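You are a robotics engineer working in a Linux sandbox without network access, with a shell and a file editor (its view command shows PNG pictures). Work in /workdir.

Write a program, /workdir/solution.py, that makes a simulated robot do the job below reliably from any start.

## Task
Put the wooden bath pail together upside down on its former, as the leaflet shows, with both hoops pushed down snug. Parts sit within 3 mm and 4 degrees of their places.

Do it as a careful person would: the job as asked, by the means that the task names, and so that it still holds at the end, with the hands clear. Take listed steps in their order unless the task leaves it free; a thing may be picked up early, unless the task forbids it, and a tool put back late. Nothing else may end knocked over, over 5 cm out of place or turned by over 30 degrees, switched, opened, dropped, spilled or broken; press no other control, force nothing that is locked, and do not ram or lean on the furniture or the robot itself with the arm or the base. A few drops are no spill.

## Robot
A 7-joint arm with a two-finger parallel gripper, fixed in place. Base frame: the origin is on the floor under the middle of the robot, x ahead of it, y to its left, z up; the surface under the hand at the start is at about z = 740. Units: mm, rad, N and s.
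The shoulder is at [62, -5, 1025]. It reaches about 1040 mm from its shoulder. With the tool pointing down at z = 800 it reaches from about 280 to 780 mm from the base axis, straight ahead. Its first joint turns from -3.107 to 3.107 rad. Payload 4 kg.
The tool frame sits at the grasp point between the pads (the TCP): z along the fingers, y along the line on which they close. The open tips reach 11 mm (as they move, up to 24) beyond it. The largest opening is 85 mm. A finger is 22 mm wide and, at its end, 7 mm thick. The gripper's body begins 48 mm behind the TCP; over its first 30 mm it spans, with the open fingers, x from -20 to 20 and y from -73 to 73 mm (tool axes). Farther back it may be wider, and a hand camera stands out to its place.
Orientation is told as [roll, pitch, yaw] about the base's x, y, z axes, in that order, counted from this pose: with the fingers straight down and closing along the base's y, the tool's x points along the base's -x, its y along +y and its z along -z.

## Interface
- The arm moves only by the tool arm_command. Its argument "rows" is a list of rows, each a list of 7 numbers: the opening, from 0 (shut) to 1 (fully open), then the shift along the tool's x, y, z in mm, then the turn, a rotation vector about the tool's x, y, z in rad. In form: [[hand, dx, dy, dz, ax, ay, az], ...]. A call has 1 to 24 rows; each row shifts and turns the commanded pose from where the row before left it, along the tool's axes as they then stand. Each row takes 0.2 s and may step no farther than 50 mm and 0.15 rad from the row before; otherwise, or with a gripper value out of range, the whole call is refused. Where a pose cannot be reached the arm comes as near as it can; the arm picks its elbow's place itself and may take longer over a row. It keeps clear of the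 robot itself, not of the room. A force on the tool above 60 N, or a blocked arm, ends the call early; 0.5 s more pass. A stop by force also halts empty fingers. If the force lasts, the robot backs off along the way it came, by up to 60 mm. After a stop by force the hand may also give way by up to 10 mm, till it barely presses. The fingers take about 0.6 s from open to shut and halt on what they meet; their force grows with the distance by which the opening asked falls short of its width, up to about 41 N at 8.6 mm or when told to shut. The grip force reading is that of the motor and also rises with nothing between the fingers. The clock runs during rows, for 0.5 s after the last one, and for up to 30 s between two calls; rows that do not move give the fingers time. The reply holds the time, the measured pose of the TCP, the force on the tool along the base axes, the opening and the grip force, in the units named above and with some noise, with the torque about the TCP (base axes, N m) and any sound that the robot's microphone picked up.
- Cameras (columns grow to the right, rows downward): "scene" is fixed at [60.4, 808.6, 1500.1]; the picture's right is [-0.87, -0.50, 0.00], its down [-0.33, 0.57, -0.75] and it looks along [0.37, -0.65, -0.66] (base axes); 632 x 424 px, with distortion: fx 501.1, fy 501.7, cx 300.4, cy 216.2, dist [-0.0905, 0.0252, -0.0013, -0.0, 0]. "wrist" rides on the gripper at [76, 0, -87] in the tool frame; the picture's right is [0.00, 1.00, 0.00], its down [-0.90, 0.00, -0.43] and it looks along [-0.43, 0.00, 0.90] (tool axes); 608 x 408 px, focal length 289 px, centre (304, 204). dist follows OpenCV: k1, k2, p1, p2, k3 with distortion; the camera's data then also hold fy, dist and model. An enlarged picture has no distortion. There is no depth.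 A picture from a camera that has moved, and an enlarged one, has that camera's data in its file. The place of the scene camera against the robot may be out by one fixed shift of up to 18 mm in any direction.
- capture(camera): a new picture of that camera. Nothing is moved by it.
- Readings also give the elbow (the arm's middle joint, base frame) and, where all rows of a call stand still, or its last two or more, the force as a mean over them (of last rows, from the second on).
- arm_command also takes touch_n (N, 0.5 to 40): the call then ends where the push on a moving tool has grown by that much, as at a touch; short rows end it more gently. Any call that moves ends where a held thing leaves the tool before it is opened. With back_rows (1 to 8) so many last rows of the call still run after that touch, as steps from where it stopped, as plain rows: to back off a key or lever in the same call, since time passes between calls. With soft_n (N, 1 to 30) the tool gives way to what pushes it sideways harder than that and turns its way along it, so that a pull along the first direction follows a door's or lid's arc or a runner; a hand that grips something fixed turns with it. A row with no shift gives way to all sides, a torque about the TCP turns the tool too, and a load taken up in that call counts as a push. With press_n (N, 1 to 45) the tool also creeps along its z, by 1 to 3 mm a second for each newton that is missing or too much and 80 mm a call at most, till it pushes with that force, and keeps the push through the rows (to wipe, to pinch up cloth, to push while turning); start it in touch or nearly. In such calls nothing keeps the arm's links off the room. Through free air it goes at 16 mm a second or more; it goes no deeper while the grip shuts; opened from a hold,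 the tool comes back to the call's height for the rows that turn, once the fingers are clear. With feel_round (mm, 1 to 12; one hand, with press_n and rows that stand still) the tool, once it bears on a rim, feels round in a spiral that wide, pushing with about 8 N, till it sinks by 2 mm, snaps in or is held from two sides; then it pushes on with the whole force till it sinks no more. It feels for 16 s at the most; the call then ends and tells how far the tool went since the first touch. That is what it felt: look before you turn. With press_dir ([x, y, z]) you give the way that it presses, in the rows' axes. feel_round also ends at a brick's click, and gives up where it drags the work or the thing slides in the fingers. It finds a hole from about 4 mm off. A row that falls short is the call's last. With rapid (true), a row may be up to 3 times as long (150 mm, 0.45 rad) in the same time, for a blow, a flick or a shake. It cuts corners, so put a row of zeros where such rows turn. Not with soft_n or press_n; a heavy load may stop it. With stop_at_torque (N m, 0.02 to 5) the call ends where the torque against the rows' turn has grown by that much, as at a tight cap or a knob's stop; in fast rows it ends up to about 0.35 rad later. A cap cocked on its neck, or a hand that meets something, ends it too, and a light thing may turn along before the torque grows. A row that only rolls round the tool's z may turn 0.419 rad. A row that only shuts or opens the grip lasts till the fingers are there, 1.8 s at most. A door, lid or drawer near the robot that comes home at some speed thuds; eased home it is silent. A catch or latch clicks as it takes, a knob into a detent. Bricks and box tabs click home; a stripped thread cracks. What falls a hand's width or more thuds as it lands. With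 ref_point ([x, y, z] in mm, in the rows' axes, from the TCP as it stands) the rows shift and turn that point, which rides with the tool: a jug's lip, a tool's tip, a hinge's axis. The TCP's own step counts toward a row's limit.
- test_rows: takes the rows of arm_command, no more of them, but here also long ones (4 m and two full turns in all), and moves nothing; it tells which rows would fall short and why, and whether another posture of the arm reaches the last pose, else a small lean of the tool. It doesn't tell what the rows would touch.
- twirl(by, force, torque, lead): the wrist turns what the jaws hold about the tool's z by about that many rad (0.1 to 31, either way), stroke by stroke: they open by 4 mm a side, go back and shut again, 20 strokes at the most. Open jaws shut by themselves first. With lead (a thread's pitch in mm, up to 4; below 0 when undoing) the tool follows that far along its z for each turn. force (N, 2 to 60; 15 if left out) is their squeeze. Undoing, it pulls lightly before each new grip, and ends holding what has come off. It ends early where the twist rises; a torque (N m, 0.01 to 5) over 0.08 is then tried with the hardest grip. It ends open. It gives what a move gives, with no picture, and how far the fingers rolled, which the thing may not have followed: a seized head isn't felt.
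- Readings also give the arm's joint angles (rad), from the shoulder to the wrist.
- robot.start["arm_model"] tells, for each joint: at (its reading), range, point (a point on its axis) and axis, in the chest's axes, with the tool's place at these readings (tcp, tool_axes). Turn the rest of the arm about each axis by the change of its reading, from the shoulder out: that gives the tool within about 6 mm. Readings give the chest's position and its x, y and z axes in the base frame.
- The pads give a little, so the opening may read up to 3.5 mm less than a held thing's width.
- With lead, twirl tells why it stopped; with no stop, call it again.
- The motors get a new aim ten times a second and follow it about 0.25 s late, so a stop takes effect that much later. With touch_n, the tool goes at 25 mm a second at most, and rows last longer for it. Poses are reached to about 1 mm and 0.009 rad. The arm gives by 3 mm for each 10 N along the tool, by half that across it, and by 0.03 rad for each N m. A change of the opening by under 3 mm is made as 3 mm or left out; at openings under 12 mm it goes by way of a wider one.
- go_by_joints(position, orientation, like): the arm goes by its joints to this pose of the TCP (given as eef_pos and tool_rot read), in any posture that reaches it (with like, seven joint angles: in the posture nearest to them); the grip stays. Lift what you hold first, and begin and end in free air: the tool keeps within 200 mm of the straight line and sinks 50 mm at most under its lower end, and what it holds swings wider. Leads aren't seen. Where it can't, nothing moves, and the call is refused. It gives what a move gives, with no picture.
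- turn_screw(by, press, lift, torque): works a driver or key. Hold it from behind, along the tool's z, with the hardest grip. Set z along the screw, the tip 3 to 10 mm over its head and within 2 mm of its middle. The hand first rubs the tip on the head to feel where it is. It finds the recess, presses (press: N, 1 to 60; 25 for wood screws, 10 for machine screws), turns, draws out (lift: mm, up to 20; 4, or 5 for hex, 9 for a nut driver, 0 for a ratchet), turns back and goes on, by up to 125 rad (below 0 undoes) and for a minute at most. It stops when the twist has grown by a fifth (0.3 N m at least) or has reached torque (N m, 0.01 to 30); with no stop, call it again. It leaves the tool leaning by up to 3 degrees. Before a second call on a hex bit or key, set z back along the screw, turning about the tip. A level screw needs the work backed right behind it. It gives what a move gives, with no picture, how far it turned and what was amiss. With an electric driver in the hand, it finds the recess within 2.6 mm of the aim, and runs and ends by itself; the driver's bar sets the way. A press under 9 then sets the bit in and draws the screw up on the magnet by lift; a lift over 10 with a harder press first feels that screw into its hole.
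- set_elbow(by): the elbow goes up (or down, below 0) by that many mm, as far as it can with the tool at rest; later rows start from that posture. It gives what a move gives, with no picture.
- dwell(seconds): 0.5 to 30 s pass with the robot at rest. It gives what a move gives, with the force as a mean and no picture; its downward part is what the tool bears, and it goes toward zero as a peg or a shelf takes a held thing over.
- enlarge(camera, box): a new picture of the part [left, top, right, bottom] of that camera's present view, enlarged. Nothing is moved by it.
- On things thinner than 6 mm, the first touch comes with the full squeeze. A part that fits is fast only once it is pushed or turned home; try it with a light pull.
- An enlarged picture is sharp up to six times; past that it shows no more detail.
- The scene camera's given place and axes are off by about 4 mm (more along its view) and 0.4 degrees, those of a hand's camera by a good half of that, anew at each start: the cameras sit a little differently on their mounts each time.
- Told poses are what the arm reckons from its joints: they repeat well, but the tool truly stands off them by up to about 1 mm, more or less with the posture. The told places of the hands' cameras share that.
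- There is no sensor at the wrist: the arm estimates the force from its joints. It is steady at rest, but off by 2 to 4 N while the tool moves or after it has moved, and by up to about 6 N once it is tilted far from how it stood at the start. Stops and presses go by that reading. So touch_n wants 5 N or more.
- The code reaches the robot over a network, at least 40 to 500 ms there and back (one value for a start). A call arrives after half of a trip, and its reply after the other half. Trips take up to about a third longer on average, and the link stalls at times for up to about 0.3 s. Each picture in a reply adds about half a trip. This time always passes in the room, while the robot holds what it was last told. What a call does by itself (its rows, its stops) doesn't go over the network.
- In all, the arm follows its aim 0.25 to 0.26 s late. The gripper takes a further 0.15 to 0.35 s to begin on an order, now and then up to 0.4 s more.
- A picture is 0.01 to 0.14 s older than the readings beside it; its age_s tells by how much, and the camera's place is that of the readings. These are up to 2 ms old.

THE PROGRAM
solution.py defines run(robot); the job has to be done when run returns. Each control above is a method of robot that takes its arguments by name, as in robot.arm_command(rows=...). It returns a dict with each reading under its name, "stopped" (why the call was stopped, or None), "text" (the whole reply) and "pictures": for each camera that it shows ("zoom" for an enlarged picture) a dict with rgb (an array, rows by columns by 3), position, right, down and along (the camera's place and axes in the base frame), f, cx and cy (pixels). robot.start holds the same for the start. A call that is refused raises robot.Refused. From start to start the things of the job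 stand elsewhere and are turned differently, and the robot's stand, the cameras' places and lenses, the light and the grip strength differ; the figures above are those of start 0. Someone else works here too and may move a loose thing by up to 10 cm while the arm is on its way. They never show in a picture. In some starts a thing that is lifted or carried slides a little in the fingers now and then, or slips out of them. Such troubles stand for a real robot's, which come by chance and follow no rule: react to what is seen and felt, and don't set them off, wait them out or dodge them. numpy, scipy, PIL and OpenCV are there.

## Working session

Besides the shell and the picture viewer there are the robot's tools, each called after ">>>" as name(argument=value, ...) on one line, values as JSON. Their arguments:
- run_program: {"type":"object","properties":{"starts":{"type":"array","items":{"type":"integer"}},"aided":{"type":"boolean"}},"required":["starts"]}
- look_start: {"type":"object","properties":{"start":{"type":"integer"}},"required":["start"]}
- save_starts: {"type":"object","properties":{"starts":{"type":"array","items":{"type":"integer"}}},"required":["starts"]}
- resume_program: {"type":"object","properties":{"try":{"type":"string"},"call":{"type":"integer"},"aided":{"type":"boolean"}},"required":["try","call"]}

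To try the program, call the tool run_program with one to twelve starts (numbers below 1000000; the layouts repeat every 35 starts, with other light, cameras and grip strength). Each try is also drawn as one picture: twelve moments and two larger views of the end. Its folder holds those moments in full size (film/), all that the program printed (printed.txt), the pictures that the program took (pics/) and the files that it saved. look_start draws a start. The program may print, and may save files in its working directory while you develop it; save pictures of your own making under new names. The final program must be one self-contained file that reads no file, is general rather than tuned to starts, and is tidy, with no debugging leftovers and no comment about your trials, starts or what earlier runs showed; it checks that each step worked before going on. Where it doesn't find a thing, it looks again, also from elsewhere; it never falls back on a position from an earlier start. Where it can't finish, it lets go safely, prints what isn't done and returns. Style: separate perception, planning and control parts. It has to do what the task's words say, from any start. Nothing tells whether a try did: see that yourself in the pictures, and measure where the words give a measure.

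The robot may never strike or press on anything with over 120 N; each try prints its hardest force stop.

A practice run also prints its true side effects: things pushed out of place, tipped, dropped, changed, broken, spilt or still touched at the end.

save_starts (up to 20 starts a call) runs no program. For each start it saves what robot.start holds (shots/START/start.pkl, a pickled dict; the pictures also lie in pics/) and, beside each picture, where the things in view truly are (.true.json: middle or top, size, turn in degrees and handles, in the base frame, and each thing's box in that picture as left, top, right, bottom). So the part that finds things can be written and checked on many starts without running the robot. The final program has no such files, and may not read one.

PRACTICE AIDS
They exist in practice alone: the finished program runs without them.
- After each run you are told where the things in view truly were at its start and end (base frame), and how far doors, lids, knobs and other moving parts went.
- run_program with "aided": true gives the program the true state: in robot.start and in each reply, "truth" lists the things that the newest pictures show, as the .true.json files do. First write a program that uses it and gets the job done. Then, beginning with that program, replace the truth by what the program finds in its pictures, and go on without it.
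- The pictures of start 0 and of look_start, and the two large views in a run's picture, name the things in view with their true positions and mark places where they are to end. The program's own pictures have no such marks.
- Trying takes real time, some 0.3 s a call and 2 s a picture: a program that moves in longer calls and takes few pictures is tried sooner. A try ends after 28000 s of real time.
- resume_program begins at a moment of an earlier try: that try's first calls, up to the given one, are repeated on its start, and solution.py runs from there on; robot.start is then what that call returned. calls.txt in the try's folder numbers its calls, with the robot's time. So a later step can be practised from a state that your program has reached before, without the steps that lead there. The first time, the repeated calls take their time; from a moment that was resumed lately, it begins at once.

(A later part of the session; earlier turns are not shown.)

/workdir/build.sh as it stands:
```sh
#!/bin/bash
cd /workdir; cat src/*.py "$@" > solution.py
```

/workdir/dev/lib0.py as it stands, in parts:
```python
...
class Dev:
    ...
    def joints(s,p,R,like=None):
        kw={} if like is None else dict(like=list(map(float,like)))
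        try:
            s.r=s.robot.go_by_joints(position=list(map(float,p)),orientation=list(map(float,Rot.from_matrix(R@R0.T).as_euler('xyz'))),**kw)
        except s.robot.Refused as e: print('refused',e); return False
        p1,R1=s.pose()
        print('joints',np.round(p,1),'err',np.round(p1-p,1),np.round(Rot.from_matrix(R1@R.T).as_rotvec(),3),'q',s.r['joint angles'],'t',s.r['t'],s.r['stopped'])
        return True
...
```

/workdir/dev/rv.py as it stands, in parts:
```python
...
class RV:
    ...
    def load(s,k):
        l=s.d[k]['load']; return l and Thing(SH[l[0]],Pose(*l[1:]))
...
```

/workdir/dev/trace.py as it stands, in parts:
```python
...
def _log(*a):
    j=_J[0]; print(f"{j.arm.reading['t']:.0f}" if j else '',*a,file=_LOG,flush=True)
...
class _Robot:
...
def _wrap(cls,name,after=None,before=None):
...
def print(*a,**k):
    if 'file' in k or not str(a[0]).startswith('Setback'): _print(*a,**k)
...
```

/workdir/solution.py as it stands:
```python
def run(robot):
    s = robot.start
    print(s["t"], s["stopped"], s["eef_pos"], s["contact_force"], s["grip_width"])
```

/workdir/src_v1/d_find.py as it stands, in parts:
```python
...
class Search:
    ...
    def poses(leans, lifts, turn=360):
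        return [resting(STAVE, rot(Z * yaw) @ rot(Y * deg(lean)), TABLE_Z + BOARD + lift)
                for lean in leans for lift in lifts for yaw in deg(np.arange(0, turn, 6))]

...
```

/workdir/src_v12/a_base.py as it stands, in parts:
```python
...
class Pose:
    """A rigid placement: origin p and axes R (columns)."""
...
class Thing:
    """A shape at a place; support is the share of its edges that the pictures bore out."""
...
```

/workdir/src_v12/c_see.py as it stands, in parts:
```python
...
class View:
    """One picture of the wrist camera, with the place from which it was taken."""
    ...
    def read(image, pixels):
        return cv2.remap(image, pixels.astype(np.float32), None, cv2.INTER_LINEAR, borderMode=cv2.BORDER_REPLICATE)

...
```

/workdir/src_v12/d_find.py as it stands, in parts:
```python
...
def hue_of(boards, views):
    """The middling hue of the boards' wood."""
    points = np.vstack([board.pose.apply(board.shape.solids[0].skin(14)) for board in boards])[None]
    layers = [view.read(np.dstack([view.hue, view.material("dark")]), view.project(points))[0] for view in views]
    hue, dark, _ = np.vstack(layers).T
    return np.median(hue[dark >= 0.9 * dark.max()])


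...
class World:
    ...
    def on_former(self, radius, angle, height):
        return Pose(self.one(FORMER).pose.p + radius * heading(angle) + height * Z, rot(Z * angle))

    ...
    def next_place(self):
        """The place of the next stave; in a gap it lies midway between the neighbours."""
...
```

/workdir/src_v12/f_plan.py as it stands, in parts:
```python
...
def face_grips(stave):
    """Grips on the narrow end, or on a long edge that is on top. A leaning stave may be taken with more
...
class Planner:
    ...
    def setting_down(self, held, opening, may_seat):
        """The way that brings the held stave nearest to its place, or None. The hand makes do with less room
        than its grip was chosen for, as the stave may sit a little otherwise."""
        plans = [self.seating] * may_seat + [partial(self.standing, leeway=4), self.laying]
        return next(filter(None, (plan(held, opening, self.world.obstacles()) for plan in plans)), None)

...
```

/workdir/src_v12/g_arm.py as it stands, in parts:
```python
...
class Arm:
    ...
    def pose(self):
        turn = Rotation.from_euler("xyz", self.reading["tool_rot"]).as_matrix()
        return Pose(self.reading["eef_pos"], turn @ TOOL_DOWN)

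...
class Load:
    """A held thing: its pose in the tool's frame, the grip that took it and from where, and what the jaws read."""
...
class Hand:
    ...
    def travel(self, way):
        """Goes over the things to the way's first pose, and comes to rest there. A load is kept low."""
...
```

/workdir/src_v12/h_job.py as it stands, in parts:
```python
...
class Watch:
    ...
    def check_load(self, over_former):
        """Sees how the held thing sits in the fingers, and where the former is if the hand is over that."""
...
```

```bash
cd /workdir && cp /tmp/clean_v12.py solution.py && ls runs/056_start1100/film; sed -n '/^# A stave goes on the former/,/^# A hoop is taken/p' src/f_plan.py
```

```text
00_0s.png
01_24s.png
02_39s.png
03_74s.png
04_96s.png
05_114s.png
06_128s.png
07_157s.png
08_188s.png
09_221s.png
10_248s.png
11_286s.png
# A stave goes on the former held by its faces at the narrow end. One that lies is first
# taken by its edges and stood against a rail of the rack.

def face_grips(stave):
    """Grips on the narrow end, or on a long edge that is on top. A leaning stave may be taken with more
    upright fingers, which right it as they shut."""
    grips = []
    slanted = [(0, 12, 10), (18, -3, 7), (18, 8, 7), (35, 10, 4.5), (55, 17, 4.5), (70, 15.5, 8)]
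    slanted += [(90, 15, depth) for depth in (25, 50, 75) if abs(stave.pose.y[2]) > 0.5]
    mirrored = [(-swing, -across, depth) for swing, across, depth in slanted]
    holds = [(0, 0, 10), (0, 0, 6.5), (0, 0, 5), *slanted, *mirrored]
    for (swing, across, depth), side in product(holds, (1, -1)):
        bend = rot(Z * across / 77)
        tip = bend @ [76.25 + SLOPE * depth, 0, 50 - depth] - STAVE_RADIUS * X
        down = bend @ rot(OUT_OF_STAVE * deg(-swing)) @ -ALONG_STAVE
        hold = Pose.from_axes(tip - down * tip_reach(10), side * bend @ OUT_OF_STAVE, down)
        tool = stave.pose @ hold
        slant = np.arcsin(np.clip(tool.y[2], -0.25, 0.25))
        righting = tool.turned(unit(np.cross(Z, tool.y)) * slant, stave.pose.apply(tip))
        cost = abs(swing) / 12 + abs(across) / 6 + min(abs(10 - depth), 6) / 2
        for (tool, more), opening in product([(tool, 0)] + [(righting, 3)] * bool(abs(slant) > deg(3)), (30, 20)):
            poses = [tool.shifted(-62 * tool.z), tool.shifted(-22 * tool.z), tool]
            grips.append(Grip(Way(poses, cost + more + 0.15 * (30 - opening)), opening, 9.3, hold.inv()))
    return grips


def edge_grips(stave, floor, leans, spots=(6, 18, -6, 30, -18, 40, -30, -40)):
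    """Grips across the stave at these spots along it, as deep as the floor allows, leaning towards its narrow end."""
    stave = stave.at(stave.pose.shifted(-Z * min(clearance(STAVE.skin, [stave.pose], floor), 0)))
    shares = np.linspace(0, 1, 101)
    ridges = [stave.pose.apply(STAVE_WALL.place(np.column_stack([np.ones(101), np.full(101, side), shares])))
              for side in (0, 1)]
    up, along = stave.pose.R @ OUT_OF_STAVE, stave.pose.R @ ALONG_STAVE
    level = unit(np.cross(along, Z))
    rolls = (0,) if abs(stave.pose.y[2]) < 0.04 else (0, 0.5, 1)
    depths, grips = np.arange(-6, 10.1, 0.2), []
    for lean, spot, roll in product(leans, spots, rolls):
        across = unit((1 - roll) * stave.pose.y + roll * level * np.sign(level @ stave.pose.y))
        ends = [ridge[50 + spot] for ridge in ridges]
        width = abs((ends[1] - ends[0]) @ across)
        down = -np.cos(deg(lean)) * np.sign(up[2]) * up - np.sin(deg(lean)) * along
        tool = Pose.from_axes(np.mean(ends, 0), across, down - across * (down @ across))
        tips = tool.apply(list(product((-11, 0, 11), np.outer((-1, 1), width / 2 + np.array([0, 6, 12])).ravel(), [0])))
        sunk = tips + depths[:, None, None] * tool.z
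        gaps = np.min([sunk[..., 2] - TABLE_Z] + [board.distance(sunk) for board in floor], (0, 2))
        tool = tool.shifted(tool.z * (depths[np.argmax(np.r_[gaps[1:], 0] < 0.2)] - tip_reach(width)))
        bite = min(np.minimum(tip_reach(width) - z, PAD_HALF_WIDTH - np.abs(x)).max()
                   for x, _, z in (tool.local(ridge).T for ridge in ridges))
        cost = abs(lean - leans[0]) / 20 + abs(spot - 4) / 14 + 0.3 * roll + max(5 - bite, 0)
        for tool, (play, more) in product((tool, tool.turned(np.pi * tool.z)), ((11, 0), (6, 1))):
            if bite > 1.8 and tool.z[2] < -0.5:
                way = Way([tool.shifted(-70 * tool.z), tool.shifted(-25 * tool.z), tool], cost + more)
                grips.append(Grip(way, round(width + play), width, tool.inv() @ stave.pose, 0.9, (width - 4.5,), 0.8))
    return grips


def seating_way(world, kin, held, tuck):
    """From outside the next place in between the neighbours, and into the groove with the foot tucked in a little.
    A place at the front is come to close along the pail from the rack's side; or from the other side, where that
    saves passing by the table's edge and the arm reaches round the back."""
    place, middle = world.next_place(), world.one(FORMER).pose.p
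    inside, angle = middle[0] - world.front(), bearing(place.x)
    if angle < deg(-110) and (inside > WELL_INSIDE + 15 or kin.beyond(middle) > -BESIDE_FORMER - 10):
        angle += 2 * np.pi
    widest = deg(np.interp(inside, (WELL_INSIDE - 40, WELL_INSIDE), (100, 127)))
    arc = np.clip(angle, -widest, widest) - angle
    place = place.turned(place.y * tuck / 100, place.apply(50 * Z))
    steps = [(30, 25, arc), *((14, 25, turn) for turn in np.linspace(arc, 0, 8)), (8, 9, 0), (0.5, 8, 0), (0.6, 0, 0)]
    poses = [place.shifted(out * place.x + up * Z).turned(Z * turn, middle) @ held.inv() for out, up, turn in steps]
    lift = max(1.2 - clearance(hand_points(15), poses[-1:], world.all(BOTTOM)), 0.8)
    return Way(poses[:-1] + [poses[-1].shifted(lift * Z)], lift, felt=len(poses) - 3)


def standing_ways(rack, held):
    """Ways that stand the held stave on the rack with its hollow side against a tall rail."""
    ways = []
    for rail, side, x in product(TALL_RAILS, (1, -1), np.arange(-126, 127, 21)):
        place = rack.pose @ Pose((x, rail + side * 8.5, 50.8), rot(Z * side * np.pi / 2) @ rot(Y * deg(0.5)))
        steps = [(5, 50), (5, 40), (3, 15), (0, 14), (0, 0)]
        ways.append(Way([place.shifted(out * place.x + up * Z) @ held.inv() for out, up in steps],
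                        abs(x) / 100 - rail / 60))
    return ways


def lowering_way(tool, cost=0.0):
    return Way([tool.shifted(45 * Z), tool.shifted(20 * Z), tool], cost)


def burden(stave, world):
    """How much loose staves and hoops stand against lifting this stave and taking it in from the table's edge."""
    others = [thing for thing in world.loose() + world.all(*HOOP_SEATS) if thing is not stave]
    lifted = [stave.pose.shifted(Z * lift) for lift in (5, 12, 25, 50)]
    covered = [other for other in others if clearance(STAVE.skin, lifted, [other]) < -1]
    leaning = [other for other in others if other.shape is STAVE and overlap(stave, other) > -0.99
               and other.pose.z[2] < min(np.cos(deg(6)), stave.pose.z[2])]
    lane = [stave.pose.shifted(39 * Z + inward * X) for inward in range(30, 100, 10)]
    behind = stave.pose.p[0] < world.front() + 100 and clearance(STAVE.core, lane, others) < 4
    return 30 * len(covered) + 15 * len(leaning) * (stave.pose.z[2] > 0.5) + 5 * behind


def pressing_tools(stave, others):
    """Poses of the nearly shut fingers on the stave's upper face, edge or end that have room, each with its lean."""
    spots = (6.2, 0, 0), (-1, 25, 0), (-2.5, 0, 50), (-2, 0, 0), (-1, -25, 0), (6, 0, -50)
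    up = stave.pose.R[2] * [1.7, 1, 1.3]
    spot = stave.pose.apply(spots[np.argmax(np.r_[up, -up])])
    for lean, way, side in product((0, 12, 24, 36), heading(deg(np.arange(0, 360, 30))), (1, -1)):
        tool = Pose.from_axes(spot, side * np.cross(Z, way), np.tan(deg(lean)) * way - Z)
        tool = tool.shifted(tool.x * np.sign(tool.x @ way) * PAD_HALF_WIDTH * (lean > 0) - tool.z * tip_reach(12))
        if (lean or side > 0) and clearance(hand_points(12), [tool], others) > 2:
            yield tool, lean


def unease(stave, world, kin, others):
    """How bad this place is for a lying stave: with no room at its sides, astride a board's edge or far off the
    boards, out of reach, or close to the former or the table's edge."""
    boards, place = world.all(RACK, TRAY), stave.pose.p * [1, 1, 0] + TABLE_Z * Z
    sides = stave.pose.apply(list(product([0], (-34, 34), (-10, 20)))) * [1, 1, 0] + TABLE_Z * Z
    room = min(thing.distance(sides + 24 * Z, 14).min() for thing in others)
    astride = np.ptp(np.min([board.distance(sides + BOARD / 2 * Z, 10) for board in boards], 0))
    off_board = min(board.distance(place[None], 90)[0] for board in boards)
    hemmed = [(kin.beyond(place) + 30) / 12, (world.front() + 50 - place[0]) / 3, (170 - world.radius(stave)) / 6,
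              4 - world.one(FORMER).distance(stave.pose.apply(STAVE.skin)).min()]
    return (astride - room) / 4 + off_board / 15 + np.maximum(hemmed, 0).sum()


def dragging_ways(world, stave, kin, tried):
    """Ways down on the stave and along, that drag it to a better place. Those like the slides that were tried
    from here cost more."""
    others = world.obstacles(stave)
    stuck, weight, slides = max(depth_in(stave, others), 0), burden(stave, world), []
    brink = min(world.front(), stave.pose.p[0])
    for (length, cost), way in product(((20, 1), (35, 0), (60, 0.4), (90, 0.9)), heading(deg(np.arange(0, 360, 15)))):
        end = stave.at(stave.pose.shifted(length * way))
        if end.pose.p[0] >= brink and clearance(STAVE.core, between([stave.pose, end.pose]), others) > 0.5 - stuck:
            repeats = sum(np.exp(-2 * angle_between(way, other) ** 2) for other in tried)
            slides.append((cost + weight + unease(end, world, kin, others) + 8 * repeats, length * way))
    return [Way([tool.shifted(-60 * tool.z), tool.shifted(8 * Z), tool, tool.shifted(slide)], cost + lean / 24)
            for tool, lean in pressing_tools(stave, others) for cost, slide in sorted(slides, key=lambda s: s[0])[:12]]


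# A hoop is taken by its wall, let go round the staves' ends and pushed down with a corner of the shut fingers.
```

View /workdir/runs/056_start1100/film.png

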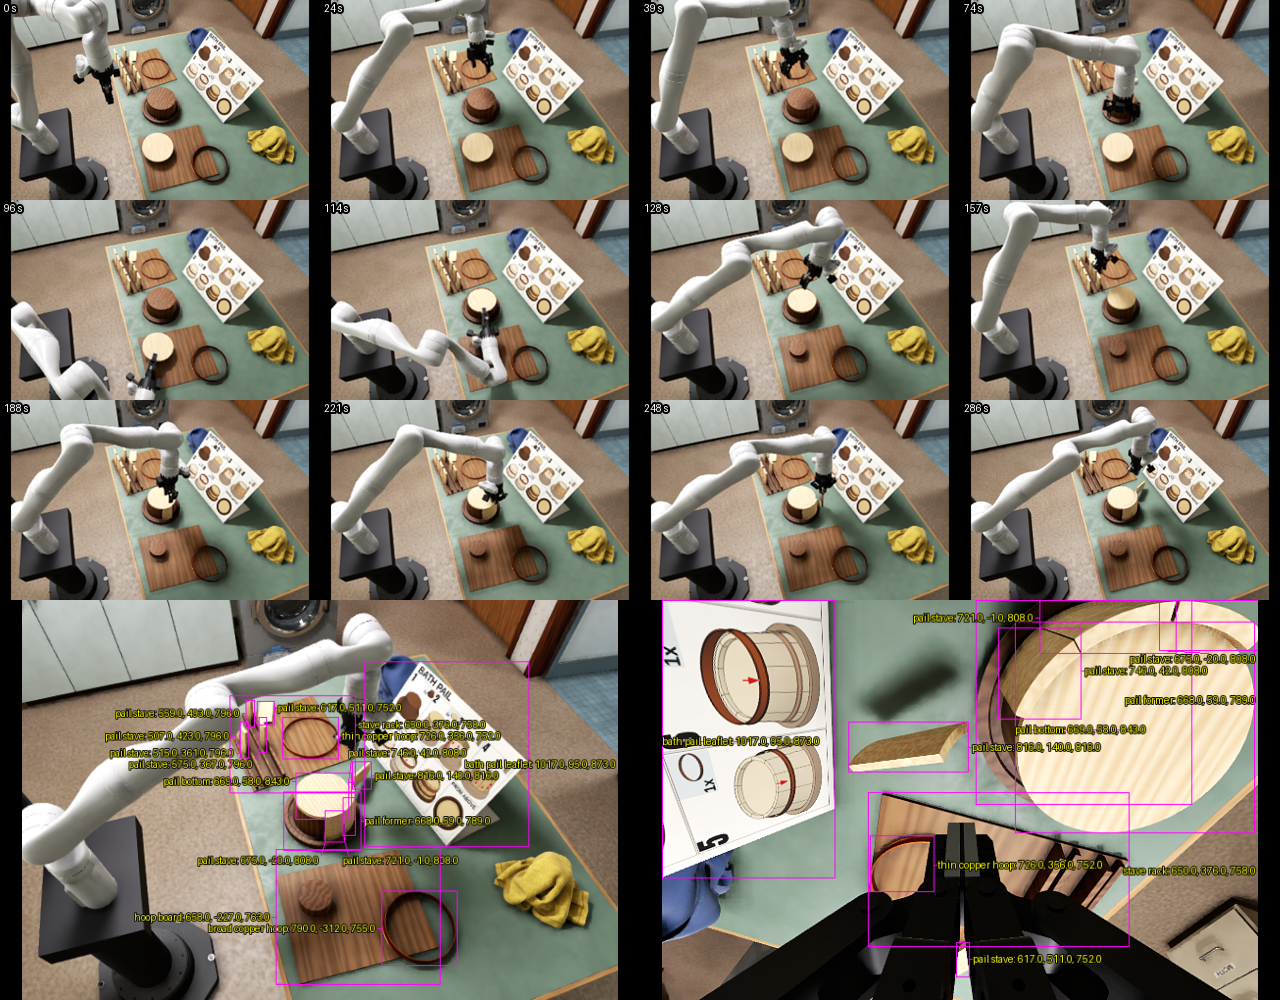

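```bash
cd /workdir && python dev/ps.py 053_start1100 "[36,37,38,41,42,43]" 3 520; python - <<'E'
import glob,json
d='/workdir/runs/053_start1100'
fs=sorted([f for f in glob.glob(d+'/pics/*.png') if '/000_' not in f],key=lambda f:int(f.split('/')[-1].split('_')[0]))
import numpy as np
for k in (32,37,41,42,53):
    j=json.load(open(fs[k][:-4]+'.json'))
    r,dn,a=[np.array(j[x]) for x in ('right','down','along')]
    y=r; z=-0.43*dn+0.90*a; x=-0.9*dn-0.43*a
    print(k,(np.array(j['position'])-76*x+87*z).round(1),z.round(3))
E
sed -n '/    def transit/,/    def looks/p' src/f_plan.py
```

```text
32 [738. -20. 897.] [ 0.047 -0.059 -0.995]
37 [771.   36.3 897.8] [ 0.079 -0.016 -0.994]
41 [531.8 300.4 924.2] [-0.093 -0.013 -0.993]
42 [766.3 101.  897.1] [ 0.072  0.027 -0.994]
53 [763.5 101.9 896.6] [ 0.058  0.027 -0.995]
    def transit(self, start, way, body):
        """Poses from above the start to above the way's first pose, and the posture there."""
        kin = self.kin
        up, over = (kin.raised(pose, body, CRUISE) for pose in (start, way.poses[0]))
        ends, _ = kin.solve([up, over], [self.posture(), way.joints])
        for floor in CRUISE + np.array([0, 60, 130]):
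            poses = kin.swing(up, over, *ends, body[::6], floor)
            if clearance(body[::6], poses[2:-2:2], self.world.bounds()) > 8:
                break
        return [up, *poses[1:], over], ends[1]

    def lifting(self, tool, held, body):
        """The best of the lifting ways, or None. It rather passes close by the neighbours than high above them."""
        ways = {self.first_free(lifting_ways(self.world, tool, held), body, self.world.obstacles(), leeway): more
                for leeway, more in ((6, 0), (-0.5, 6))}
        return min(filter(None, ways), key=lambda way: way.cost + ways[way], default=None)

    def route(self, start, end, radius):
        """Places for a load of this radius from start to end, round what is tall and off the table's edge.
        With each, the share of the load's turn that is made by then; it turns where it has the most room."""
        inside, relief = self.world.front() + WELL_INSIDE, Relief(self.world.obstacles(), radius)

        def toll(places):
            tall, outside = relief.under(places) - TABLE_Z - BOARD - RAIL_HEIGHT, inside - places[..., 0]
            tall, outside, far = np.maximum([tall, outside, self.kin.beyond(places)], 0)
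            return 1 + tall / 10 + (outside / 40) ** 2 + far / 3

        places = cheapest_curve(start, end, toll)
        turned = np.cumsum(np.linalg.norm(np.diff(places, axis=0), axis=1) / toll(places[1:]) ** 2 + 1e-9)
        return places, np.r_[0, turned / turned[-1]]

    def carrying(self, start, way, body, load):
        """Poses from the start to the way's first pose on which the load stays low, so that it would not fall far;
        or None if the arm cannot follow them."""
        kin, end, joints, middle = self.kin, way.poses[0], self.posture(), load.pose.p
        skin = load.shape.skin @ (end @ load.pose).R.T
        places, share = self.route(start.apply(middle), end.apply(middle), np.hypot(*skin.T[:2]).max() + 18)
        places[1:-1, 2] = places[[0, -1], 2].min()
        sweep = kin.sweep(start, end, joints, way.joints, share)
        swung = [pose.turned(Z * (bearing(place - kin.shoulder) - bearing(pose.apply(middle) - kin.shoulder)))
                 for pose, place in zip(sweep, places)]
        routed = [kin.drawn_in(pose.shifted(place - pose.apply(middle))) for pose, place in zip(swung, places)]
        gap = 16 if load.shape is STAVE else 40     # the wide parts may sag or turn in the fingers
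        for poses in (self.skimming(poses, body, middle, gap) for poses in (routed, sweep)):
            _, reached = kin.solve(poses, joints + share[:, None] * (way.joints - joints))
            if reached.all() and clearance(body[::3], between(poses, 20), self.world.obstacles()) > 3:
                return poses
        return None

    def skimming(self, poses, body, middle, gap):
        """The poses, raised till the body passes the things with this gap. Its middle climbs early and sinks late,
        as the arm cuts corners."""
        points, heights = np.array([pose.apply(body) for pose in poses]), [pose.apply(middle)[2] for pose in poses]
        margins = (self.world.things, gap), (self.world.bounds(), 16)
        sunk = np.max([Relief(things, gap - 4).under(points) + gap for things, gap in margins], 0) - points[..., 2]
        gone = np.r_[0, np.cumsum([np.dot(a.gap(b), (1, 150)) for a, b in zip(poses, poses[1:])])]
        ramps = heights + np.maximum(sunk.max(1), 0) - 1.3 * np.maximum(np.abs(gone[:, None] - gone) - 25, 0)
        return [self.kin.drawn_in(pose.shifted(lift * Z)) for pose, lift in zip(poses, ramps.max(1) - heights)]

    def looks(self, tools, camera, body, count, steep):
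```

View /workdir/v/a.png

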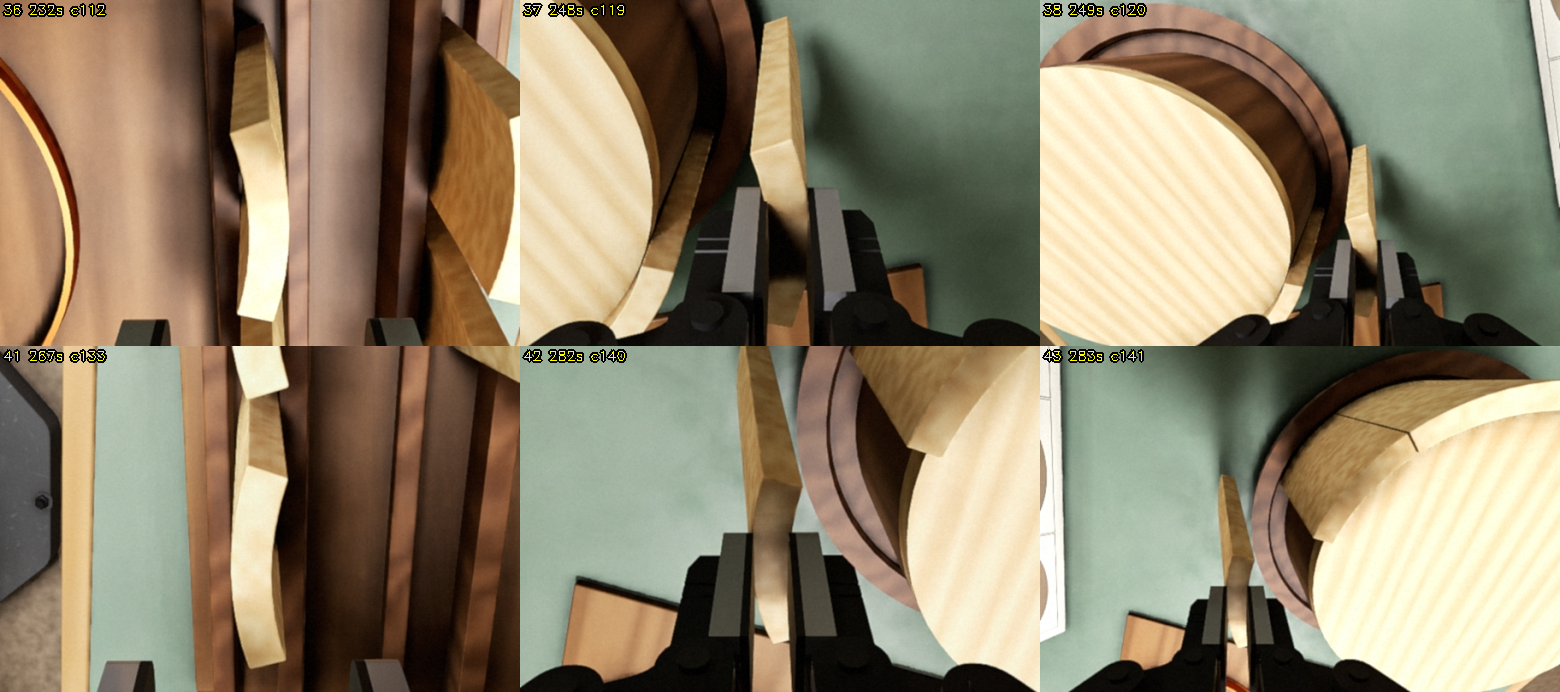

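```bash
cd /workdir && cat dev/warm.py; cat src/e_kin.py; ls shots | tr '\n' ' '
```

```text
# ---- warm start from an earlier try (dev only): _START, _RUN, _PIC
def run(robot):
    st=_pk.load(open(f"/workdir/shots/{_START}/start.pkl",'rb')); D=_pk.load(open(f"/workdir/runs/{_RUN}/views.pkl",'rb')); e=D[_PIC]
    r=_Robot(robot); r.start=st; j=Job(r); _J[0]=j; a=j.arm; a.reading=robot.dwell(seconds=0.5); a.aim=a.pose; a.opening=float(min(a.width,85))
    SH={x.name:x for x in (FORMER,RACK,TRAY,THIN_HOOP,BROAD_HOOP,BOTTOM,STAVE,PEDESTAL)}
    j.world.things=[Thing(SH[n],Pose(p,R)) for n,p,R in e['world']]; j.world.align(); j.hand.camera.error=Pose(*e['cam'][2:])
    vs=[View(dict(rgb=cv2.imdecode(x['rgb'],1),f=x['f'],cx=x['c'][0]+.5,cy=x['c'][1]+.5,position=x['told'][0],down=x['told'][1][:,1],along=x['told'][1][:,2]),j.hand.camera,x['w']) for x in D[:4]]
    j.hand.camera.board_hue=hue_of(j.world.all(RACK,TRAY),vs); j.watch.doubt(a.aim.p)
    try: j.run()
    except Exception: _log(_tb.format_exc()); print(_tb.format_exc()[-600:])
    _pk.dump(_VIEWS,open('views.pkl','wb')); print('t',round(j.arm.reading['t']),'calls',j.hand.robot.n,'pics',len(_VIEWS),'cpu',round(_tm.process_time()))


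# =============================================================================================
# Planning: the arm
# =============================================================================================

class Kinematics:
    """The arm's chain from the robot's own model; all methods take many postures at once."""

    def __init__(self, start):
        model = start["arm_model"]
        chest = Pose(start["chest position"], np.array(start["chest axes"]).T)
        self.at = np.array(model["at"])
        self.low, self.high = np.array(model["range"]).T
        self.points = chest.apply(model["point"])
        self.axes = unit(np.array(model["axis"]) @ chest.R.T)
        self.tool = chest @ Pose(model["tcp"], rot(rotvec(np.array(model["tool_axes"]).T)))
        self.cross = np.array([np.cross(np.eye(3), a) for a in self.axes])
        tip, turn, points, _ = self.forward(np.zeros((1, 7)))
        self.upright = turn[0]
        self.shoulder = np.array([*points[0, 0, :2], points[0, 1, 2]])
        self.upper_arm, self.forearm = np.diff(points[0, [1, 3, 5], 2])
        self.hand = tip[0, 2] - points[0, 5, 2]

    def forward(self, q):
        """Tool positions and axes, and each joint's point and axis."""
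        turn = np.tile(np.eye(3), (len(q), 1, 1))
        shift = np.zeros((len(q), 3))
        points, axes = np.empty((2, len(q), 7, 3))
        for j in range(7):
            points[:, j] = turn @ self.points[j] + shift
            axes[:, j] = turn @ self.axes[j]
            a = (q[:, j] - self.at[j])[:, None, None]
            K = self.cross[j]
            turn = turn @ (np.eye(3) + np.sin(a) * K + (1 - np.cos(a)) * (K @ K))
            shift = points[:, j] - turn @ self.points[j]
        return turn @ self.tool.p + shift, turn @ self.tool.R, points, axes

    def beyond(self, places):
        """How far the places on the table lie beyond the reach of an upright tool."""
        return np.linalg.norm((places - self.shoulder)[..., :2], axis=-1) - 0.96 * (self.upper_arm + self.forearm)

    def drawn_in(self, tool):
        """The pose, shifted level towards the robot as far as the arm's length asks."""
        wrist = tool.p - self.hand * tool.z - self.shoulder
        most = np.sqrt(max((0.99 * (self.upper_arm + self.forearm)) ** 2 - wrist[2] ** 2, 0))
        return tool.shifted(unit(wrist * [1, 1, 0]) * min(most - np.hypot(*wrist[:2]), 0))

    def raised(self, tool, body, floor):
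        """The pose, raised till the body is above the floor."""
        lift = floor - tool.apply(body)[:, 2].min()
        return self.drawn_in(tool.shifted(Z * lift)) if lift > 0 else tool

    def seeds(self, p, R):
        """Elbow-up postures close to the poses, with the wrist's first joint near its middle."""
        wrist = p - self.hand * R[:, :, 2] - self.shoulder
        a, b = self.upper_arm, self.forearm
        reach = np.clip(np.linalg.norm(wrist, axis=1), abs(a - b) + 1, a + b - 1)
        q = np.zeros((len(p), 7))
        q[:, 0] = bearing(wrist)
        q[:, 3] = np.arccos((reach ** 2 - a ** 2 - b ** 2) / (2 * a * b))
        q[:, 1] = (np.arctan2(np.hypot(wrist[:, 0], wrist[:, 1]), wrist[:, 2])
                   - np.arctan2(b * np.sin(q[:, 3]), a + b * np.cos(q[:, 3])))
        arm = Rotation.from_euler("ZY", np.column_stack([q[:, 0], q[:, 1] + q[:, 3]])).as_matrix()
        M = arm.transpose(0, 2, 1) @ R @ self.upright.T
        sign = np.where(M[:, 0, 2] < -1.5 * np.abs(M[:, 1, 2]), -1.0, 1.0)
        q[:, 4] = -np.arctan2(sign * M[:, 1, 2], sign * M[:, 0, 2])
        q[:, 5] = sign * np.arccos(np.clip(M[:, 2, 2], -1, 1))
        q[:, 6] = -np.arctan2(sign * M[:, 2, 1], -sign * M[:, 2, 0])
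        return q

    def solve(self, poses, q=None, rounds=8):
        """Postures near q that reach the poses, and whether they do so with room to spare."""
        p, R = np.array([pose.p for pose in poses]), np.array([pose.R for pose in poses])
        room = np.array([0.2, 0.15, 0.2, 0.16, 0.2, 0.06, 0.15])
        ease = np.array([1, 1, 0.4, 1, 1, 1, 1])[:, None]
        q = np.clip(self.seeds(p, R) if q is None else q, self.low + room, self.high - room)
        for _ in range(rounds):
            tip, turn, points, axes = self.forward(q)
            error = np.hstack([(p - tip) / 300, rotvec(R @ turn.transpose(0, 2, 1))])
            J = np.concatenate([np.cross(axes, tip[:, None] - points) / 300, axes], 2)
            normal = J.transpose(0, 2, 1) @ (ease * J) + 3e-4 * np.eye(6)
            step = (ease * J @ np.linalg.solve(normal, error[:, :, None]))[:, :, 0]
            step /= np.maximum(1, np.abs(step).max(1, keepdims=True) / 0.4)
            q = np.clip(q + step, self.low + room, self.high - room)
        return q, np.linalg.norm(error, axis=1) < 0.003

    def follow(self, paths):
        """Postures along each of many equally long lists of poses, and which lists can be followed."""
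        good = np.ones(len(paths), bool)
        track = []
        for poses in zip(*paths):
            q, reached = self.solve(poses, track[-1] if track else None)
            good &= reached
            track.append(q)
        return np.stack(track, 1), good

    def sweep(self, start, end, joints, end_joints, share):
        """Poses at these shares of the way from start to end, as the joints turn evenly."""
        p, R, _, _ = self.forward(joints + share[:, None] * (end_joints - joints))
        first, last = (Pose(p[k], R[k]).inv() @ pose for k, pose in ((0, start), (-1, end)))
        return [Pose(*model) @ first.towards(last, s) for *model, s in zip(p, R, share)]

    def swing(self, start, end, joints, end_joints, body, floor):
        """A sweep that is raised to keep the body above the floor."""
        share = np.linspace(0, 1, 41)
        poses = self.sweep(start, end, joints, end_joints, share)
        lowest = np.array([pose.apply(body)[:, 2].min() for pose in poses])
        level = np.minimum(floor, np.minimum(lowest[0] + 1000 * share, lowest[-1] + 1000 * (1 - share)))
        return [self.raised(pose, body, height) for pose, height in zip(poses, level - 1e-6)]


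def turning_time(joints, others):
    """About how long the arm takes from one posture to the others."""
    return (np.abs(others - joints) * [2.6, 2.6, 1.5, 2.2, 1.4, 1.8, 1.4]).max(-1)
0 1 10 1005 1007 1009 1013 1023 1047 1049 11 12 13 14 15 16 17 18 19 2 20 21 22 23 24 25 26 27 28 29 3 30 31 32 33 34 4 5 6 7 8 9 
```

>>> save_starts(starts=[1100])

```text
shots/1100: start.pkl, pics/000_scene.true.json, pics/000_wrist.true.json
```

```bash
cd /workdir && cat > dev/w1100.py <<'E'

def run(robot):
    st=_pk.load(open("/workdir/shots/1100/start.pkl",'rb'))
    r=_Robot(robot); r.start=st; j=Job(r); _J[0]=j; a=j.arm; a.reading=robot.start; a.aim=a.pose; a.opening=0.0
    w=j.world
    w.things=[Thing(FORMER,Pose((668,59,758))),Thing(RACK,Pose((650,376,746),rot(Z*deg(-83)))),Thing(TRAY,Pose((658,-227,746),rot(Z*deg(-93)))),Thing(BOTTOM,Pose((668,59,838)))]
    w.phase=deg(-85)
    w.things+=[Thing(STAVE,w.on_former(STAVE_RADIUS,deg(-85+36*k),50)) for k in range(3)]
    s=Thing(STAVE,w.next_place())
    g=min(face_grips(s)[:6],key=lambda g:g.way.goal.gap(a.pose)[1])
    j.hand.load=Load(s.at(g.held),g,s.pose,a.width)
    _wrap(Planner,'carrying',after=lambda res,*x:_log('  carrying',res is not None))
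    _wrap(Arm,'send',before=lambda arm,poses,**k:_log('  send',np.array([p.p for p in poses]).round().tolist()),after=lambda res,arm,*x,**k:_log('  at',arm.pose.p,arm.force,arm.width,arm.joints.round(2).tolist()))
    try:
        _log(a.pose.p,a.width,a.joints.round(2).tolist())
        j.watch.check_load(True)
        way=j.planner.setting_down(j.hand.load.thing.pose,30,True)
        _log('way',way.poses[0].p,way.poses[0].gap(a.aim),way.joints.round(2).tolist())
        j.hand.travel(way)
    except Exception: _log(_tb.format_exc()[-300:])
E
./build.sh dev/trace.py dev/w1100.py
```

```text
(no output)
```

>>> resume_program(try="053_start1100", call=139)

```text
start 1100: the program ran to its end; ended at 283 s after 1 calls; force stops 0; side effects: pail stave3 is still touched; picture: runs/058_start1100/film.png
truly, at the start (base frame, mm): pail former middle [668.0, 59.0, 789.0], turned -84.0 degrees; pail bottom middle [576.0, -177.0, 791.0], turned -93.0 degrees; pail stave middle [500.0, 485.0, 796.0], turned -173.0 degrees; pail stave middle [507.0, 423.0, 796.0], turned -173.0 degrees; pail stave middle [515.0, 360.0, 796.0], turned -173.0 degrees; pail stave middle [522.0, 298.0, 796.0], turned -173.0 degrees; pail stave middle [530.0, 235.0, 796.0], turned -173.0 degrees; pail stave middle [559.0, 493.0, 796.0], turned -173.0 degrees; pail stave middle [617.0, 511.0, 752.0], turned -108.0 degrees; pail stave middle [575.0, 367.0, 796.0], turned -173.0 degrees; pail stave middle [582.0, 305.0, 796.0], turned -173.0 degrees; pail stave middle [590.0, 242.0, 796.0], turned -173.0 degrees; thin copper hoop middle [726.0, 356.0, 752.0], turned 15.0 degrees; broad copper hoop middle [790.0, -311.0, 755.0], turned 83.0 degrees
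truly, at the end (base frame, mm): pail former middle [668.0, 59.0, 789.0], turned -84.0 degrees; pail bottom middle [669.0, 58.0, 843.0], turned -74.0 degrees; pail stave middle [500.0, 485.0, 796.0], turned -173.0 degrees; pail stave middle [507.0, 423.0, 796.0], turned -173.0 degrees; pail stave middle [515.0, 361.0, 796.0], turned -173.0 degrees; pail stave middle [775.0, 99.0, 824.0], turned 26.0 degrees; pail stave middle [721.0, -1.0, 808.0], turned -49.0 degrees; pail stave middle [559.0, 493.0, 796.0], turned -173.0 degrees; pail stave middle [617.0, 511.0, 752.0], turned -108.0 degrees; pail stave middle [575.0, 367.0, 796.0], turned -173.0 degrees; pail stave middle [746.0, 42.0, 808.0], turned -12.0 degrees; pail stave middle [675.0, -20.0, 808.0], turned -85.0 degrees; thin copper hoop middle [726.0, 356.0, 752.0], turned 15.0 degrees; broad copper hoop middle [790.0, -312.0, 755.0], turned 83.0 degrees; bath pail leaflet middle [1017.0, 95.0, 873.0], turned -80.0 degrees; stave rack middle [650.0, 376.0, 758.0], turned -83.0 degrees
```

```bash
cd /workdir && ./build.sh && cat runs/057_*/trace.txt | cut -c1-700; sed -n '/    def reachable/,/    def transit/p' src/f_plan.py
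```

```text
    def reachable(self, ways):
        """Those of the ways that the arm can follow, also from well above, the cheapest first."""
        if not ways:
            return []
        kin = self.kin
        for way in ways:
            way.poses[0] = kin.drawn_in(way.poses[0])
        track, good = kin.follow([[kin.raised(way.poses[0], -70 * Z[None], CRUISE + 110), *way.poses] for way in ways])
        for way, postures in zip(ways, track):
            way.joints = postures[1]
            strain = np.maximum(np.abs(postures[:, 4]).max() - 1.3, 0) + 3 * np.maximum(0.5 - postures[:, 3].min(), 0)
            repeats = sum(way.goal.gap(pose)[1] < deg(7) for pose in self.mishaps_at(way.goal.p, 20))
            way.cost += 0.1 * turning_time(self.posture(), way.joints) + strain + 2 * repeats
        return sorted([way for way, ok in zip(ways, good) if ok], key=lambda way: way.cost)

    def first_free(self, ways, body, things, leeway):
        """The best of the ways along which the body keeps clear of the things, or None."""
        return next((way for way in self.reachable(ways) if clearance(body, [way.goal], things) > leeway
                     and clearance(body, between(way.poses), things) > leeway), None)

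    def free_grips(self, grips, things):
        """Yields the grips that the arm reaches and the hand has room for, the best first."""
        by_way = {grip.way: grip for grip in grips}
        for way in self.reachable(list(by_way)):
            grip = by_way[way]
            hand = hand_points(grip.opening)
            if clearance(hand, [way.goal], things) > grip.leeway:
                above = self.kin.raised(way.poses[0], hand, CRUISE)
                if clearance(hand, between([above, *way.poses]), things) > grip.leeway:
                    yield grip

    def transit(self, start, way, body):cat: 'runs/057_*/trace.txt': No such file or directory
```

```bash
cd /workdir && cat runs/058_*/trace.txt | cut -c1-700; sed -n '/^def find_in_hand/,/^def [a-z_]*(/p' src/d_find.py; grep -n "SURE_HELD" src/*.py; sed -n '/    def setting_down/,/^$/p' src/f_plan.py;  sed -n '/^def fit(/,/^# ====/p' src/c_see.py
```

```text
282 [765.7 101.3 896.4] 9.2 [0.18, 1.1, 0.21, 0.5, -0.21, 1.47, -1.24]
282  mask])
                      ~~~~~~~~~~~~~^^^^^^^^^^
  File "solution.py", line 436, in likeness
    yellow = np.interp(self.hue - self.camera.board_hue, (2.5, 5.3), (0, 1))
                       ~~~~~~~~~^~~~~~~~~~~~~~~~~~~~~~~
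TypeError: unsupported operand type(s) for -: 'float' and 'NoneType'

def find_in_hand(held, view, others):
    """The held thing as the view shows it; it may have slid or turned between the pads. A stave
    that is held by its edges may have rolled, and one that is held by its faces may have tipped outwards."""
    guess = Thing(HELD_STAVE if held.shape is STAVE else held.shape, held.pose)
    axes, pads = view.tool.R, view.tool.apply(17 * Z)
    firm = [fit(guess.at(held.pose.shifted(view.tool.z * out)),
                [view], (0.4, 0.3, 0.4 + out, 0.007, 0.007, 0.007), NEAR, others, axes) for out in (0, 2, 4)]
    by_edges = view.opening > 30
    widest = 100 if held.shape is BOTTOM else 32 if by_edges else 16
    rolled = [held.pose.turned(held.pose.z * roll) for roll in deg([0, 7, -7, 14, -14] if by_edges else [0])]
    refit = partial(fit, views=[view], slack=(4, 0.6, 4, 0.03, 0.06, 0.02), reaches=FAR[2:], others=others, axes=axes)
    turned = [refit(guess.at(pose.turned(view.tool.y * turn, pads).shifted(view.tool.z * out)))
              for pose, turn, out in product(rolled, deg(np.arange(-widest, widest + 1, 4)), (0, 4))]

    def merit(seen):
        slide, turn = np.linalg.norm(seen.pose.apply(held.pose.local(pads)) - pads), seen.pose.gap(held.pose)[1]
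        return (seen.support - 0.5 * min(turn, 0.25) - 0.12 * turn / deg(widest) - 0.012 * slide
                + 0.05 * (seen in firm))

    seen = max(firm + turned, key=merit)
    if held.shape is STAVE and not by_edges:
        tipped = [refit(seen.at(seen.pose.turned(-seen.pose.y * tip, pads))) for tip in deg([3, 6, 9])]
        seen = max([seen] + [one for one in tipped if one.support > seen.support + 0.08],
                   key=lambda one: merit(one) + paleness(one.pose.apply(STAVE.core[::5]), [view], ()))
    return Thing(held.shape, seen.pose, seen.support)


FIRST_PLACE = deg(-90)          # the ring of staves begins on the side away from the rack


class World:
    """Where everything is believed to be."""

    def __init__(self):
        self.things = []
        self.phase = FIRST_PLACE    # the bearing of the first stave's place from the former's middle

    def all(self, *shapes):
        return [thing for thing in self.things if thing.shape in shapes]

    def one(self, shape):
        return next(iter(self.all(shape)), None)

    def but(self, *things):
        return [thing for thing in self.things if thing not in things]

    def put(self, thing, instead=None):
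        """Notes the thing, in place of what was known of it."""
        self.things = self.but(instead if thing.shape is STAVE else self.one(thing.shape)) + [thing]
        return thing

    def forget(self, *things):
        self.things = self.but(*things)

    def obstacles(self, *but):
        return self.but(*but) + self.bounds(*(thing for thing in but if thing.shape is STAVE))

    def bounds(self, *staves):
        """What hems in the room for the job, which reaches at least as far back as these staves."""
        back = max((stave.pose.apply(STAVE.skin)[:, 0].max() for stave in staves), default=0)
        return [COLUMN] + [Zone(BACKGROUND, former.pose.shifted(X * max(ROOM_BEHIND, back - former.pose.p[0])))
                           for former in self.all(FORMER)]

    def front(self):
        """The x at which the boards begin; the table's edge is just short of it."""
        return min(board.pose.apply(board.shape.skin)[:, 0].min() for board in self.all(RACK, TRAY))

    def off_centre(self, thing):
        return (thing.pose.p - self.one(FORMER).pose.p) * [1, 1, 0]

    def radius(self, thing):
        return np.linalg.norm(self.off_centre(thing))

    def height(self, thing):
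        return thing.pose.p[2] - self.one(FORMER).pose.p[2]

    def on_former(self, radius, angle, height):
        return Pose(self.one(FORMER).pose.p + radius * heading(angle) + height * Z, rot(Z * angle))

    def shift_former(self, shift):
        """Notes that the former, with all that is on it, stands elsewhere."""
        for thing in [thing for thing in self.things if self.radius(thing) < 90]:
            thing.pose = thing.pose.shifted(shift)

    def hooped(self):
        """Whether there is a hoop on the pail, in any way."""
        return any(self.radius(hoop) < 60 and self.height(hoop) > 0 for hoop in self.all(*HOOP_SEATS))

    def round_staves(self, hoop):
        """Whether the hoop's lower edge has gone past the staves' ends all round."""
        return self.radius(hoop) < 8 and self.height(hoop) + PAIL_RADIUS * angle_between(hoop.pose.z, Z) < 95

    def in_groove(self):
        """The staves that stand properly in the groove, with their bearings counted in places from the first."""
        places = {}
        for stave in self.all(STAVE):
            angle = bearing(self.off_centre(stave))
            off = self.on_former(STAVE_RADIUS, angle, 50).inv() @ stave.pose
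            if abs(off.p[0]) < 3 and abs(off.p[2]) < 1.8 and off.z[2] > np.cos(deg(3)) and off.x[0] > np.cos(deg(6)):
                places[stave] = (angle - self.phase) / PITCH
        return places

    def align_with_ridges(self, grain):
        """Turns the places onto the nearest ridges of a former with this grain."""
        self.phase = FIRST_PLACE + wrap(RIDGES * (grain + RIDGE_OFF_GRAIN - FIRST_PLACE)) / RIDGES

    def align(self):
        """Turns the places to where the staves in the groove stand."""
        places = np.array(list(self.in_groove().values()))
        self.phase += np.angle(np.exp(2j * np.pi * places).sum()) / STAVES

    def seated(self):
        """The staves that stand at their places, by the numbers of those."""
        return {round(place) % STAVES: stave for stave, place in self.in_groove().items()
                if abs(place - round(place)) < 0.1}

    def loose(self):
        seated = self.seated().values()
        return [stave for stave in self.all(STAVE) if stave not in seated]

    def next_place(self):
        """The place of the next stave; in a gap it lies midway between the neighbours."""
        seated = self.seated()
        number = min(set(range(STAVES)) - set(seated))
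        beside = [seated.get((number + side) % STAVES) for side in (-1, 1)]
        if all(beside):
            return self.on_former(STAVE_RADIUS, bearing(sum(unit(self.off_centre(stave)) for stave in beside)), 50)
        return self.on_former(STAVE_RADIUS, self.phase + number * PITCH, 50)
src/d_find.py:9:SURE_HELD = {STAVE: 0.45, BOTTOM: 0.45, THIN_HOOP: 0.3, BROAD_HOOP: 0.3}
src/h_job.py:210:        if seen.support < SURE_HELD[held.shape]:
    def setting_down(self, held, opening, may_seat):
        """The way that brings the held stave nearest to its place, or None. The hand makes do with less room
        than its grip was chosen for, as the stave may sit a little otherwise."""
        plans = [self.seating] * may_seat + [partial(self.standing, leeway=4), self.laying]
        return next(filter(None, (plan(held, opening, self.world.obstacles()) for plan in plans)), None)

def fit(guess, views, slack=FREE, reaches=FAR, others=(), axes=np.eye(3), calibrate=False):
    """The thing moved to where its edges meet those in the views. slack is counted along the axes
    (columns); others may hide parts of it. With calibrate, the camera's error is fitted as well."""
    thing, camera = guess.at(guess.pose), views[0].camera
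    edges = guess.shape.edges
    frame = np.kron(np.eye(2), axes)
    stiffness = np.zeros((12, 12))
    stiffness[:6, :6] = frame / np.square(slack) @ frame.T
    stiffness[6:, 6:] = np.diag(1 / np.square([2.5, 2.5, 3.5, 0.004, 0.004, 0.004]) if calibrate else np.full(6, 1e14))
    for turn, reach in enumerate(reaches):
        if turn in (0, len(reaches) // 2):
            seen = [view.visible_edges(thing, others) for view in views]
        rows = []
        for view, shown in zip(views, seen):
            if shown.any():
                points = thing.pose.apply(edges[shown, 0])
                offset, way, clearness, scale = view.find_edges(points, edges[shown, 1] @ thing.pose.R.T, reach)
                eye = view.pose
                rows.append(np.column_stack([way, np.cross(points - thing.pose.p, way), -way @ eye.R,
                                             -np.cross(points - eye.p, way) @ eye.R, offset, clearness, scale]))
        if sum(map(len, rows)) < 12:
            return Thing(guess.shape, guess.pose, 0.0)
        rows = np.vstack(rows)
        J, (offset, clearness, scale) = rows[:, :12], rows[:, 12:].T
        moved = np.r_[thing.pose.p - guess.pose.p, rotvec(thing.pose.R @ guess.pose.R.T),
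                      calibrate * camera.error.p, calibrate * rotvec(camera.error.R)]
        noise, step = np.hypot(0.3, 0.35 / scale), np.zeros(12)
        for spread in (0.8 * reach, 0.5 * reach, 0.3 * reach, 0.3 * reach):
            weight = 0.15 * clearness / noise ** 2 / (1 + ((offset - J @ step) / np.maximum(noise, spread)) ** 2) ** 1.5
            step = np.linalg.solve((J.T * weight) @ J + stiffness, (J.T * weight) @ offset - stiffness @ moved)
        thing.pose = thing.pose.turned(step[3:6]).shifted(step[:3])
        if calibrate:
            camera.error = camera.error @ Pose(step[6:9], rot(step[9:]))
    counts = np.where(at_joints(thing, others), 0.25, 1)
    thing.support = float(np.average(clearness * np.exp(-0.5 * ((offset - J @ step) / (1.4 * noise)) ** 2),
                                     weights=np.concatenate([counts[shown] for shown in seen])))
    return thing


def at_joints(thing, others):
    """Which of the thing's edge points lie against an upright stave; a tight joint hardly shows."""
    points = thing.pose.apply(thing.shape.edges[:, 0])
    touching = np.zeros(len(points), bool)
    for other in others:
        if other.shape is thing.shape is STAVE and other.pose.z[2] > 0.99:
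            touching |= other.distance(points, 3.0) < 2
    return touching


def best_of(things):
    return max(things, key=lambda thing: thing.support)


def polish(thing, views, slack=FREE, others=(), tries=6):
    """Shakes a fit out of wrong pairings of edges by fitting again from places close by."""
    chance = np.random.default_rng(0)
    for _ in range(tries):
        shift, turn = np.split(chance.normal(size=6) * np.minimum(slack, [1.6] * 3 + [0.025] * 3), 2)
        thing = best_of([thing, fit(thing.at(thing.pose.turned(turn).shifted(shift)), views, slack, NEAR, others)])
    return thing
```

```bash
cd /workdir && python - <<'E'
s=open('dev/w1100.py').read()
s=s.replace("    s=Thing(STAVE,w.next_place())","""    import glob,json
    fs=sorted([f for f in glob.glob('/workdir/runs/053_start1100/pics/*.png') if '/000_' not in f],key=lambda f:int(f.split('/')[-1].split('_')[0]))
    vs=[View(dict(json.load(open(f[:-4]+'.json')),rgb=cv2.imread(f)[...,::-1].copy()),j.hand.camera,85) for f in fs[:4]]
    j.hand.camera.board_hue=hue_of(w.all(RACK,TRAY),vs)
    s=Thing(STAVE,w.next_place())""")
open('dev/w1100.py','w').write(s)
E
cat runs/053_start1100/pics/001*.json | tr -d ' \n' | cut -c1-400; ./build.sh dev/trace.py dev/w1100.py
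```

```text
cat: 'runs/053_start1100/pics/001*.json': No such file or directory
```

>>> resume_program(try="053_start1100", call=139)

```text
start 1100: the program ran to its end; ended at 286 s after 3 calls; force stops 1, the hardest at 66 N; side effects: none; picture: runs/059_start1100/film.png
truly, at the start (base frame, mm): pail former middle [668.0, 59.0, 789.0], turned -84.0 degrees; pail bottom middle [576.0, -177.0, 791.0], turned -93.0 degrees; pail stave middle [500.0, 485.0, 796.0], turned -173.0 degrees; pail stave middle [507.0, 423.0, 796.0], turned -173.0 degrees; pail stave middle [515.0, 360.0, 796.0], turned -173.0 degrees; pail stave middle [522.0, 298.0, 796.0], turned -173.0 degrees; pail stave middle [530.0, 235.0, 796.0], turned -173.0 degrees; pail stave middle [559.0, 493.0, 796.0], turned -173.0 degrees; pail stave middle [617.0, 511.0, 752.0], turned -108.0 degrees; pail stave middle [575.0, 367.0, 796.0], turned -173.0 degrees; pail stave middle [582.0, 305.0, 796.0], turned -173.0 degrees; pail stave middle [590.0, 242.0, 796.0], turned -173.0 degrees; thin copper hoop middle [726.0, 356.0, 752.0], turned 15.0 degrees; broad copper hoop middle [790.0, -311.0, 755.0], turned 83.0 degrees
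truly, at the end (base frame, mm): pail former middle [668.0, 59.0, 789.0], turned -84.0 degrees; pail bottom middle [669.0, 58.0, 843.0], turned -74.0 degrees; pail stave middle [507.0, 423.0, 796.0], turned -173.0 degrees; pail stave middle [515.0, 361.0, 796.0], turned -173.0 degrees; pail stave middle [807.0, 130.0, 759.0], turned 170.0 degrees; pail stave middle [721.0, -1.0, 808.0], turned -49.0 degrees; pail stave middle [559.0, 493.0, 796.0], turned -173.0 degrees; pail stave middle [617.0, 511.0, 752.0], turned -108.0 degrees; pail stave middle [575.0, 367.0, 796.0], turned -173.0 degrees; pail stave middle [746.0, 42.0, 808.0], turned -12.0 degrees; pail stave middle [675.0, -20.0, 808.0], turned -86.0 degrees; thin copper hoop middle [726.0, 356.0, 752.0], turned 15.0 degrees; broad copper hoop middle [790.0, -312.0, 755.0], turned 83.0 degrees; bath pail leaflet middle [1017.0, 95.0, 873.0], turned -80.0 degrees; stave rack middle [650.0, 376.0, 758.0], turned -83.0 degrees; hoop board middle [658.0, -227.0, 763.0], turned -93.0 degrees
```

```bash
cd /workdir && ./build.sh && cat $(ls -d runs/* | tail -1)/trace.txt | cut -c1-700
```

```text
282 [765.7 101.3 896.4] 9.2 [0.18, 1.1, 0.21, 0.5, -0.21, 1.47, -1.24]
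282   inhand stave[777.3  97.2 827.1] t6.6 s0.62 y23 d [ 8.2 -5.   5.3] [4.8 5.  0.2]
282   former d[ 1.2 -1.9] s0.43
282 way [746.9  99.8 902.9] (np.float64(19.945632288585085), np.float64(0.1229432179784485)) [0.11, 1.19, 0.0, 0.28, -0.08, 1.7, -1.28]
282   carrying True
282   send [[762.0, 101.0, 925.0], [758.0, 100.0, 954.0], [754.0, 100.0, 983.0], [754.0, 100.0, 983.0], [738.0, 99.0, 994.0], [717.0, 97.0, 994.0], [716.0, 96.0, 994.0], [727.0, 98.0, 964.0], [737.0, 99.0, 933.0], [747.0, 100.0, 903.0], [747.0, 100.0, 903.0]]
282   STOP 3 arm_command stopped in row 11: the force on the tool passed its limit at 66 N (the [756.7, 113.2, 963.4] [-0.6, 0.0, -1.7] 0.0
286   at [756.7 113.2 963.4] [-0.6  0.  -1.7] 0.0 [0.13, 1.14, 0.16, 0.2, -0.26, 1.75, -1.26]
286   SETBACK the stave slipped out of the fingers
286 avel(way)
    ~~~~~~~~~~~~~^^^^^
  File "solution.py", line 1818, in travel
    self.check(stopped)
    ~~~~~~~~~~^^^^^^^^^
  File "solution.py", line 1787, in check
    raise Setback(f"the {load.thing.shape.name} slipped out of the fingers")
<run_path>.Setback: the stave slipped out of the fingers
```

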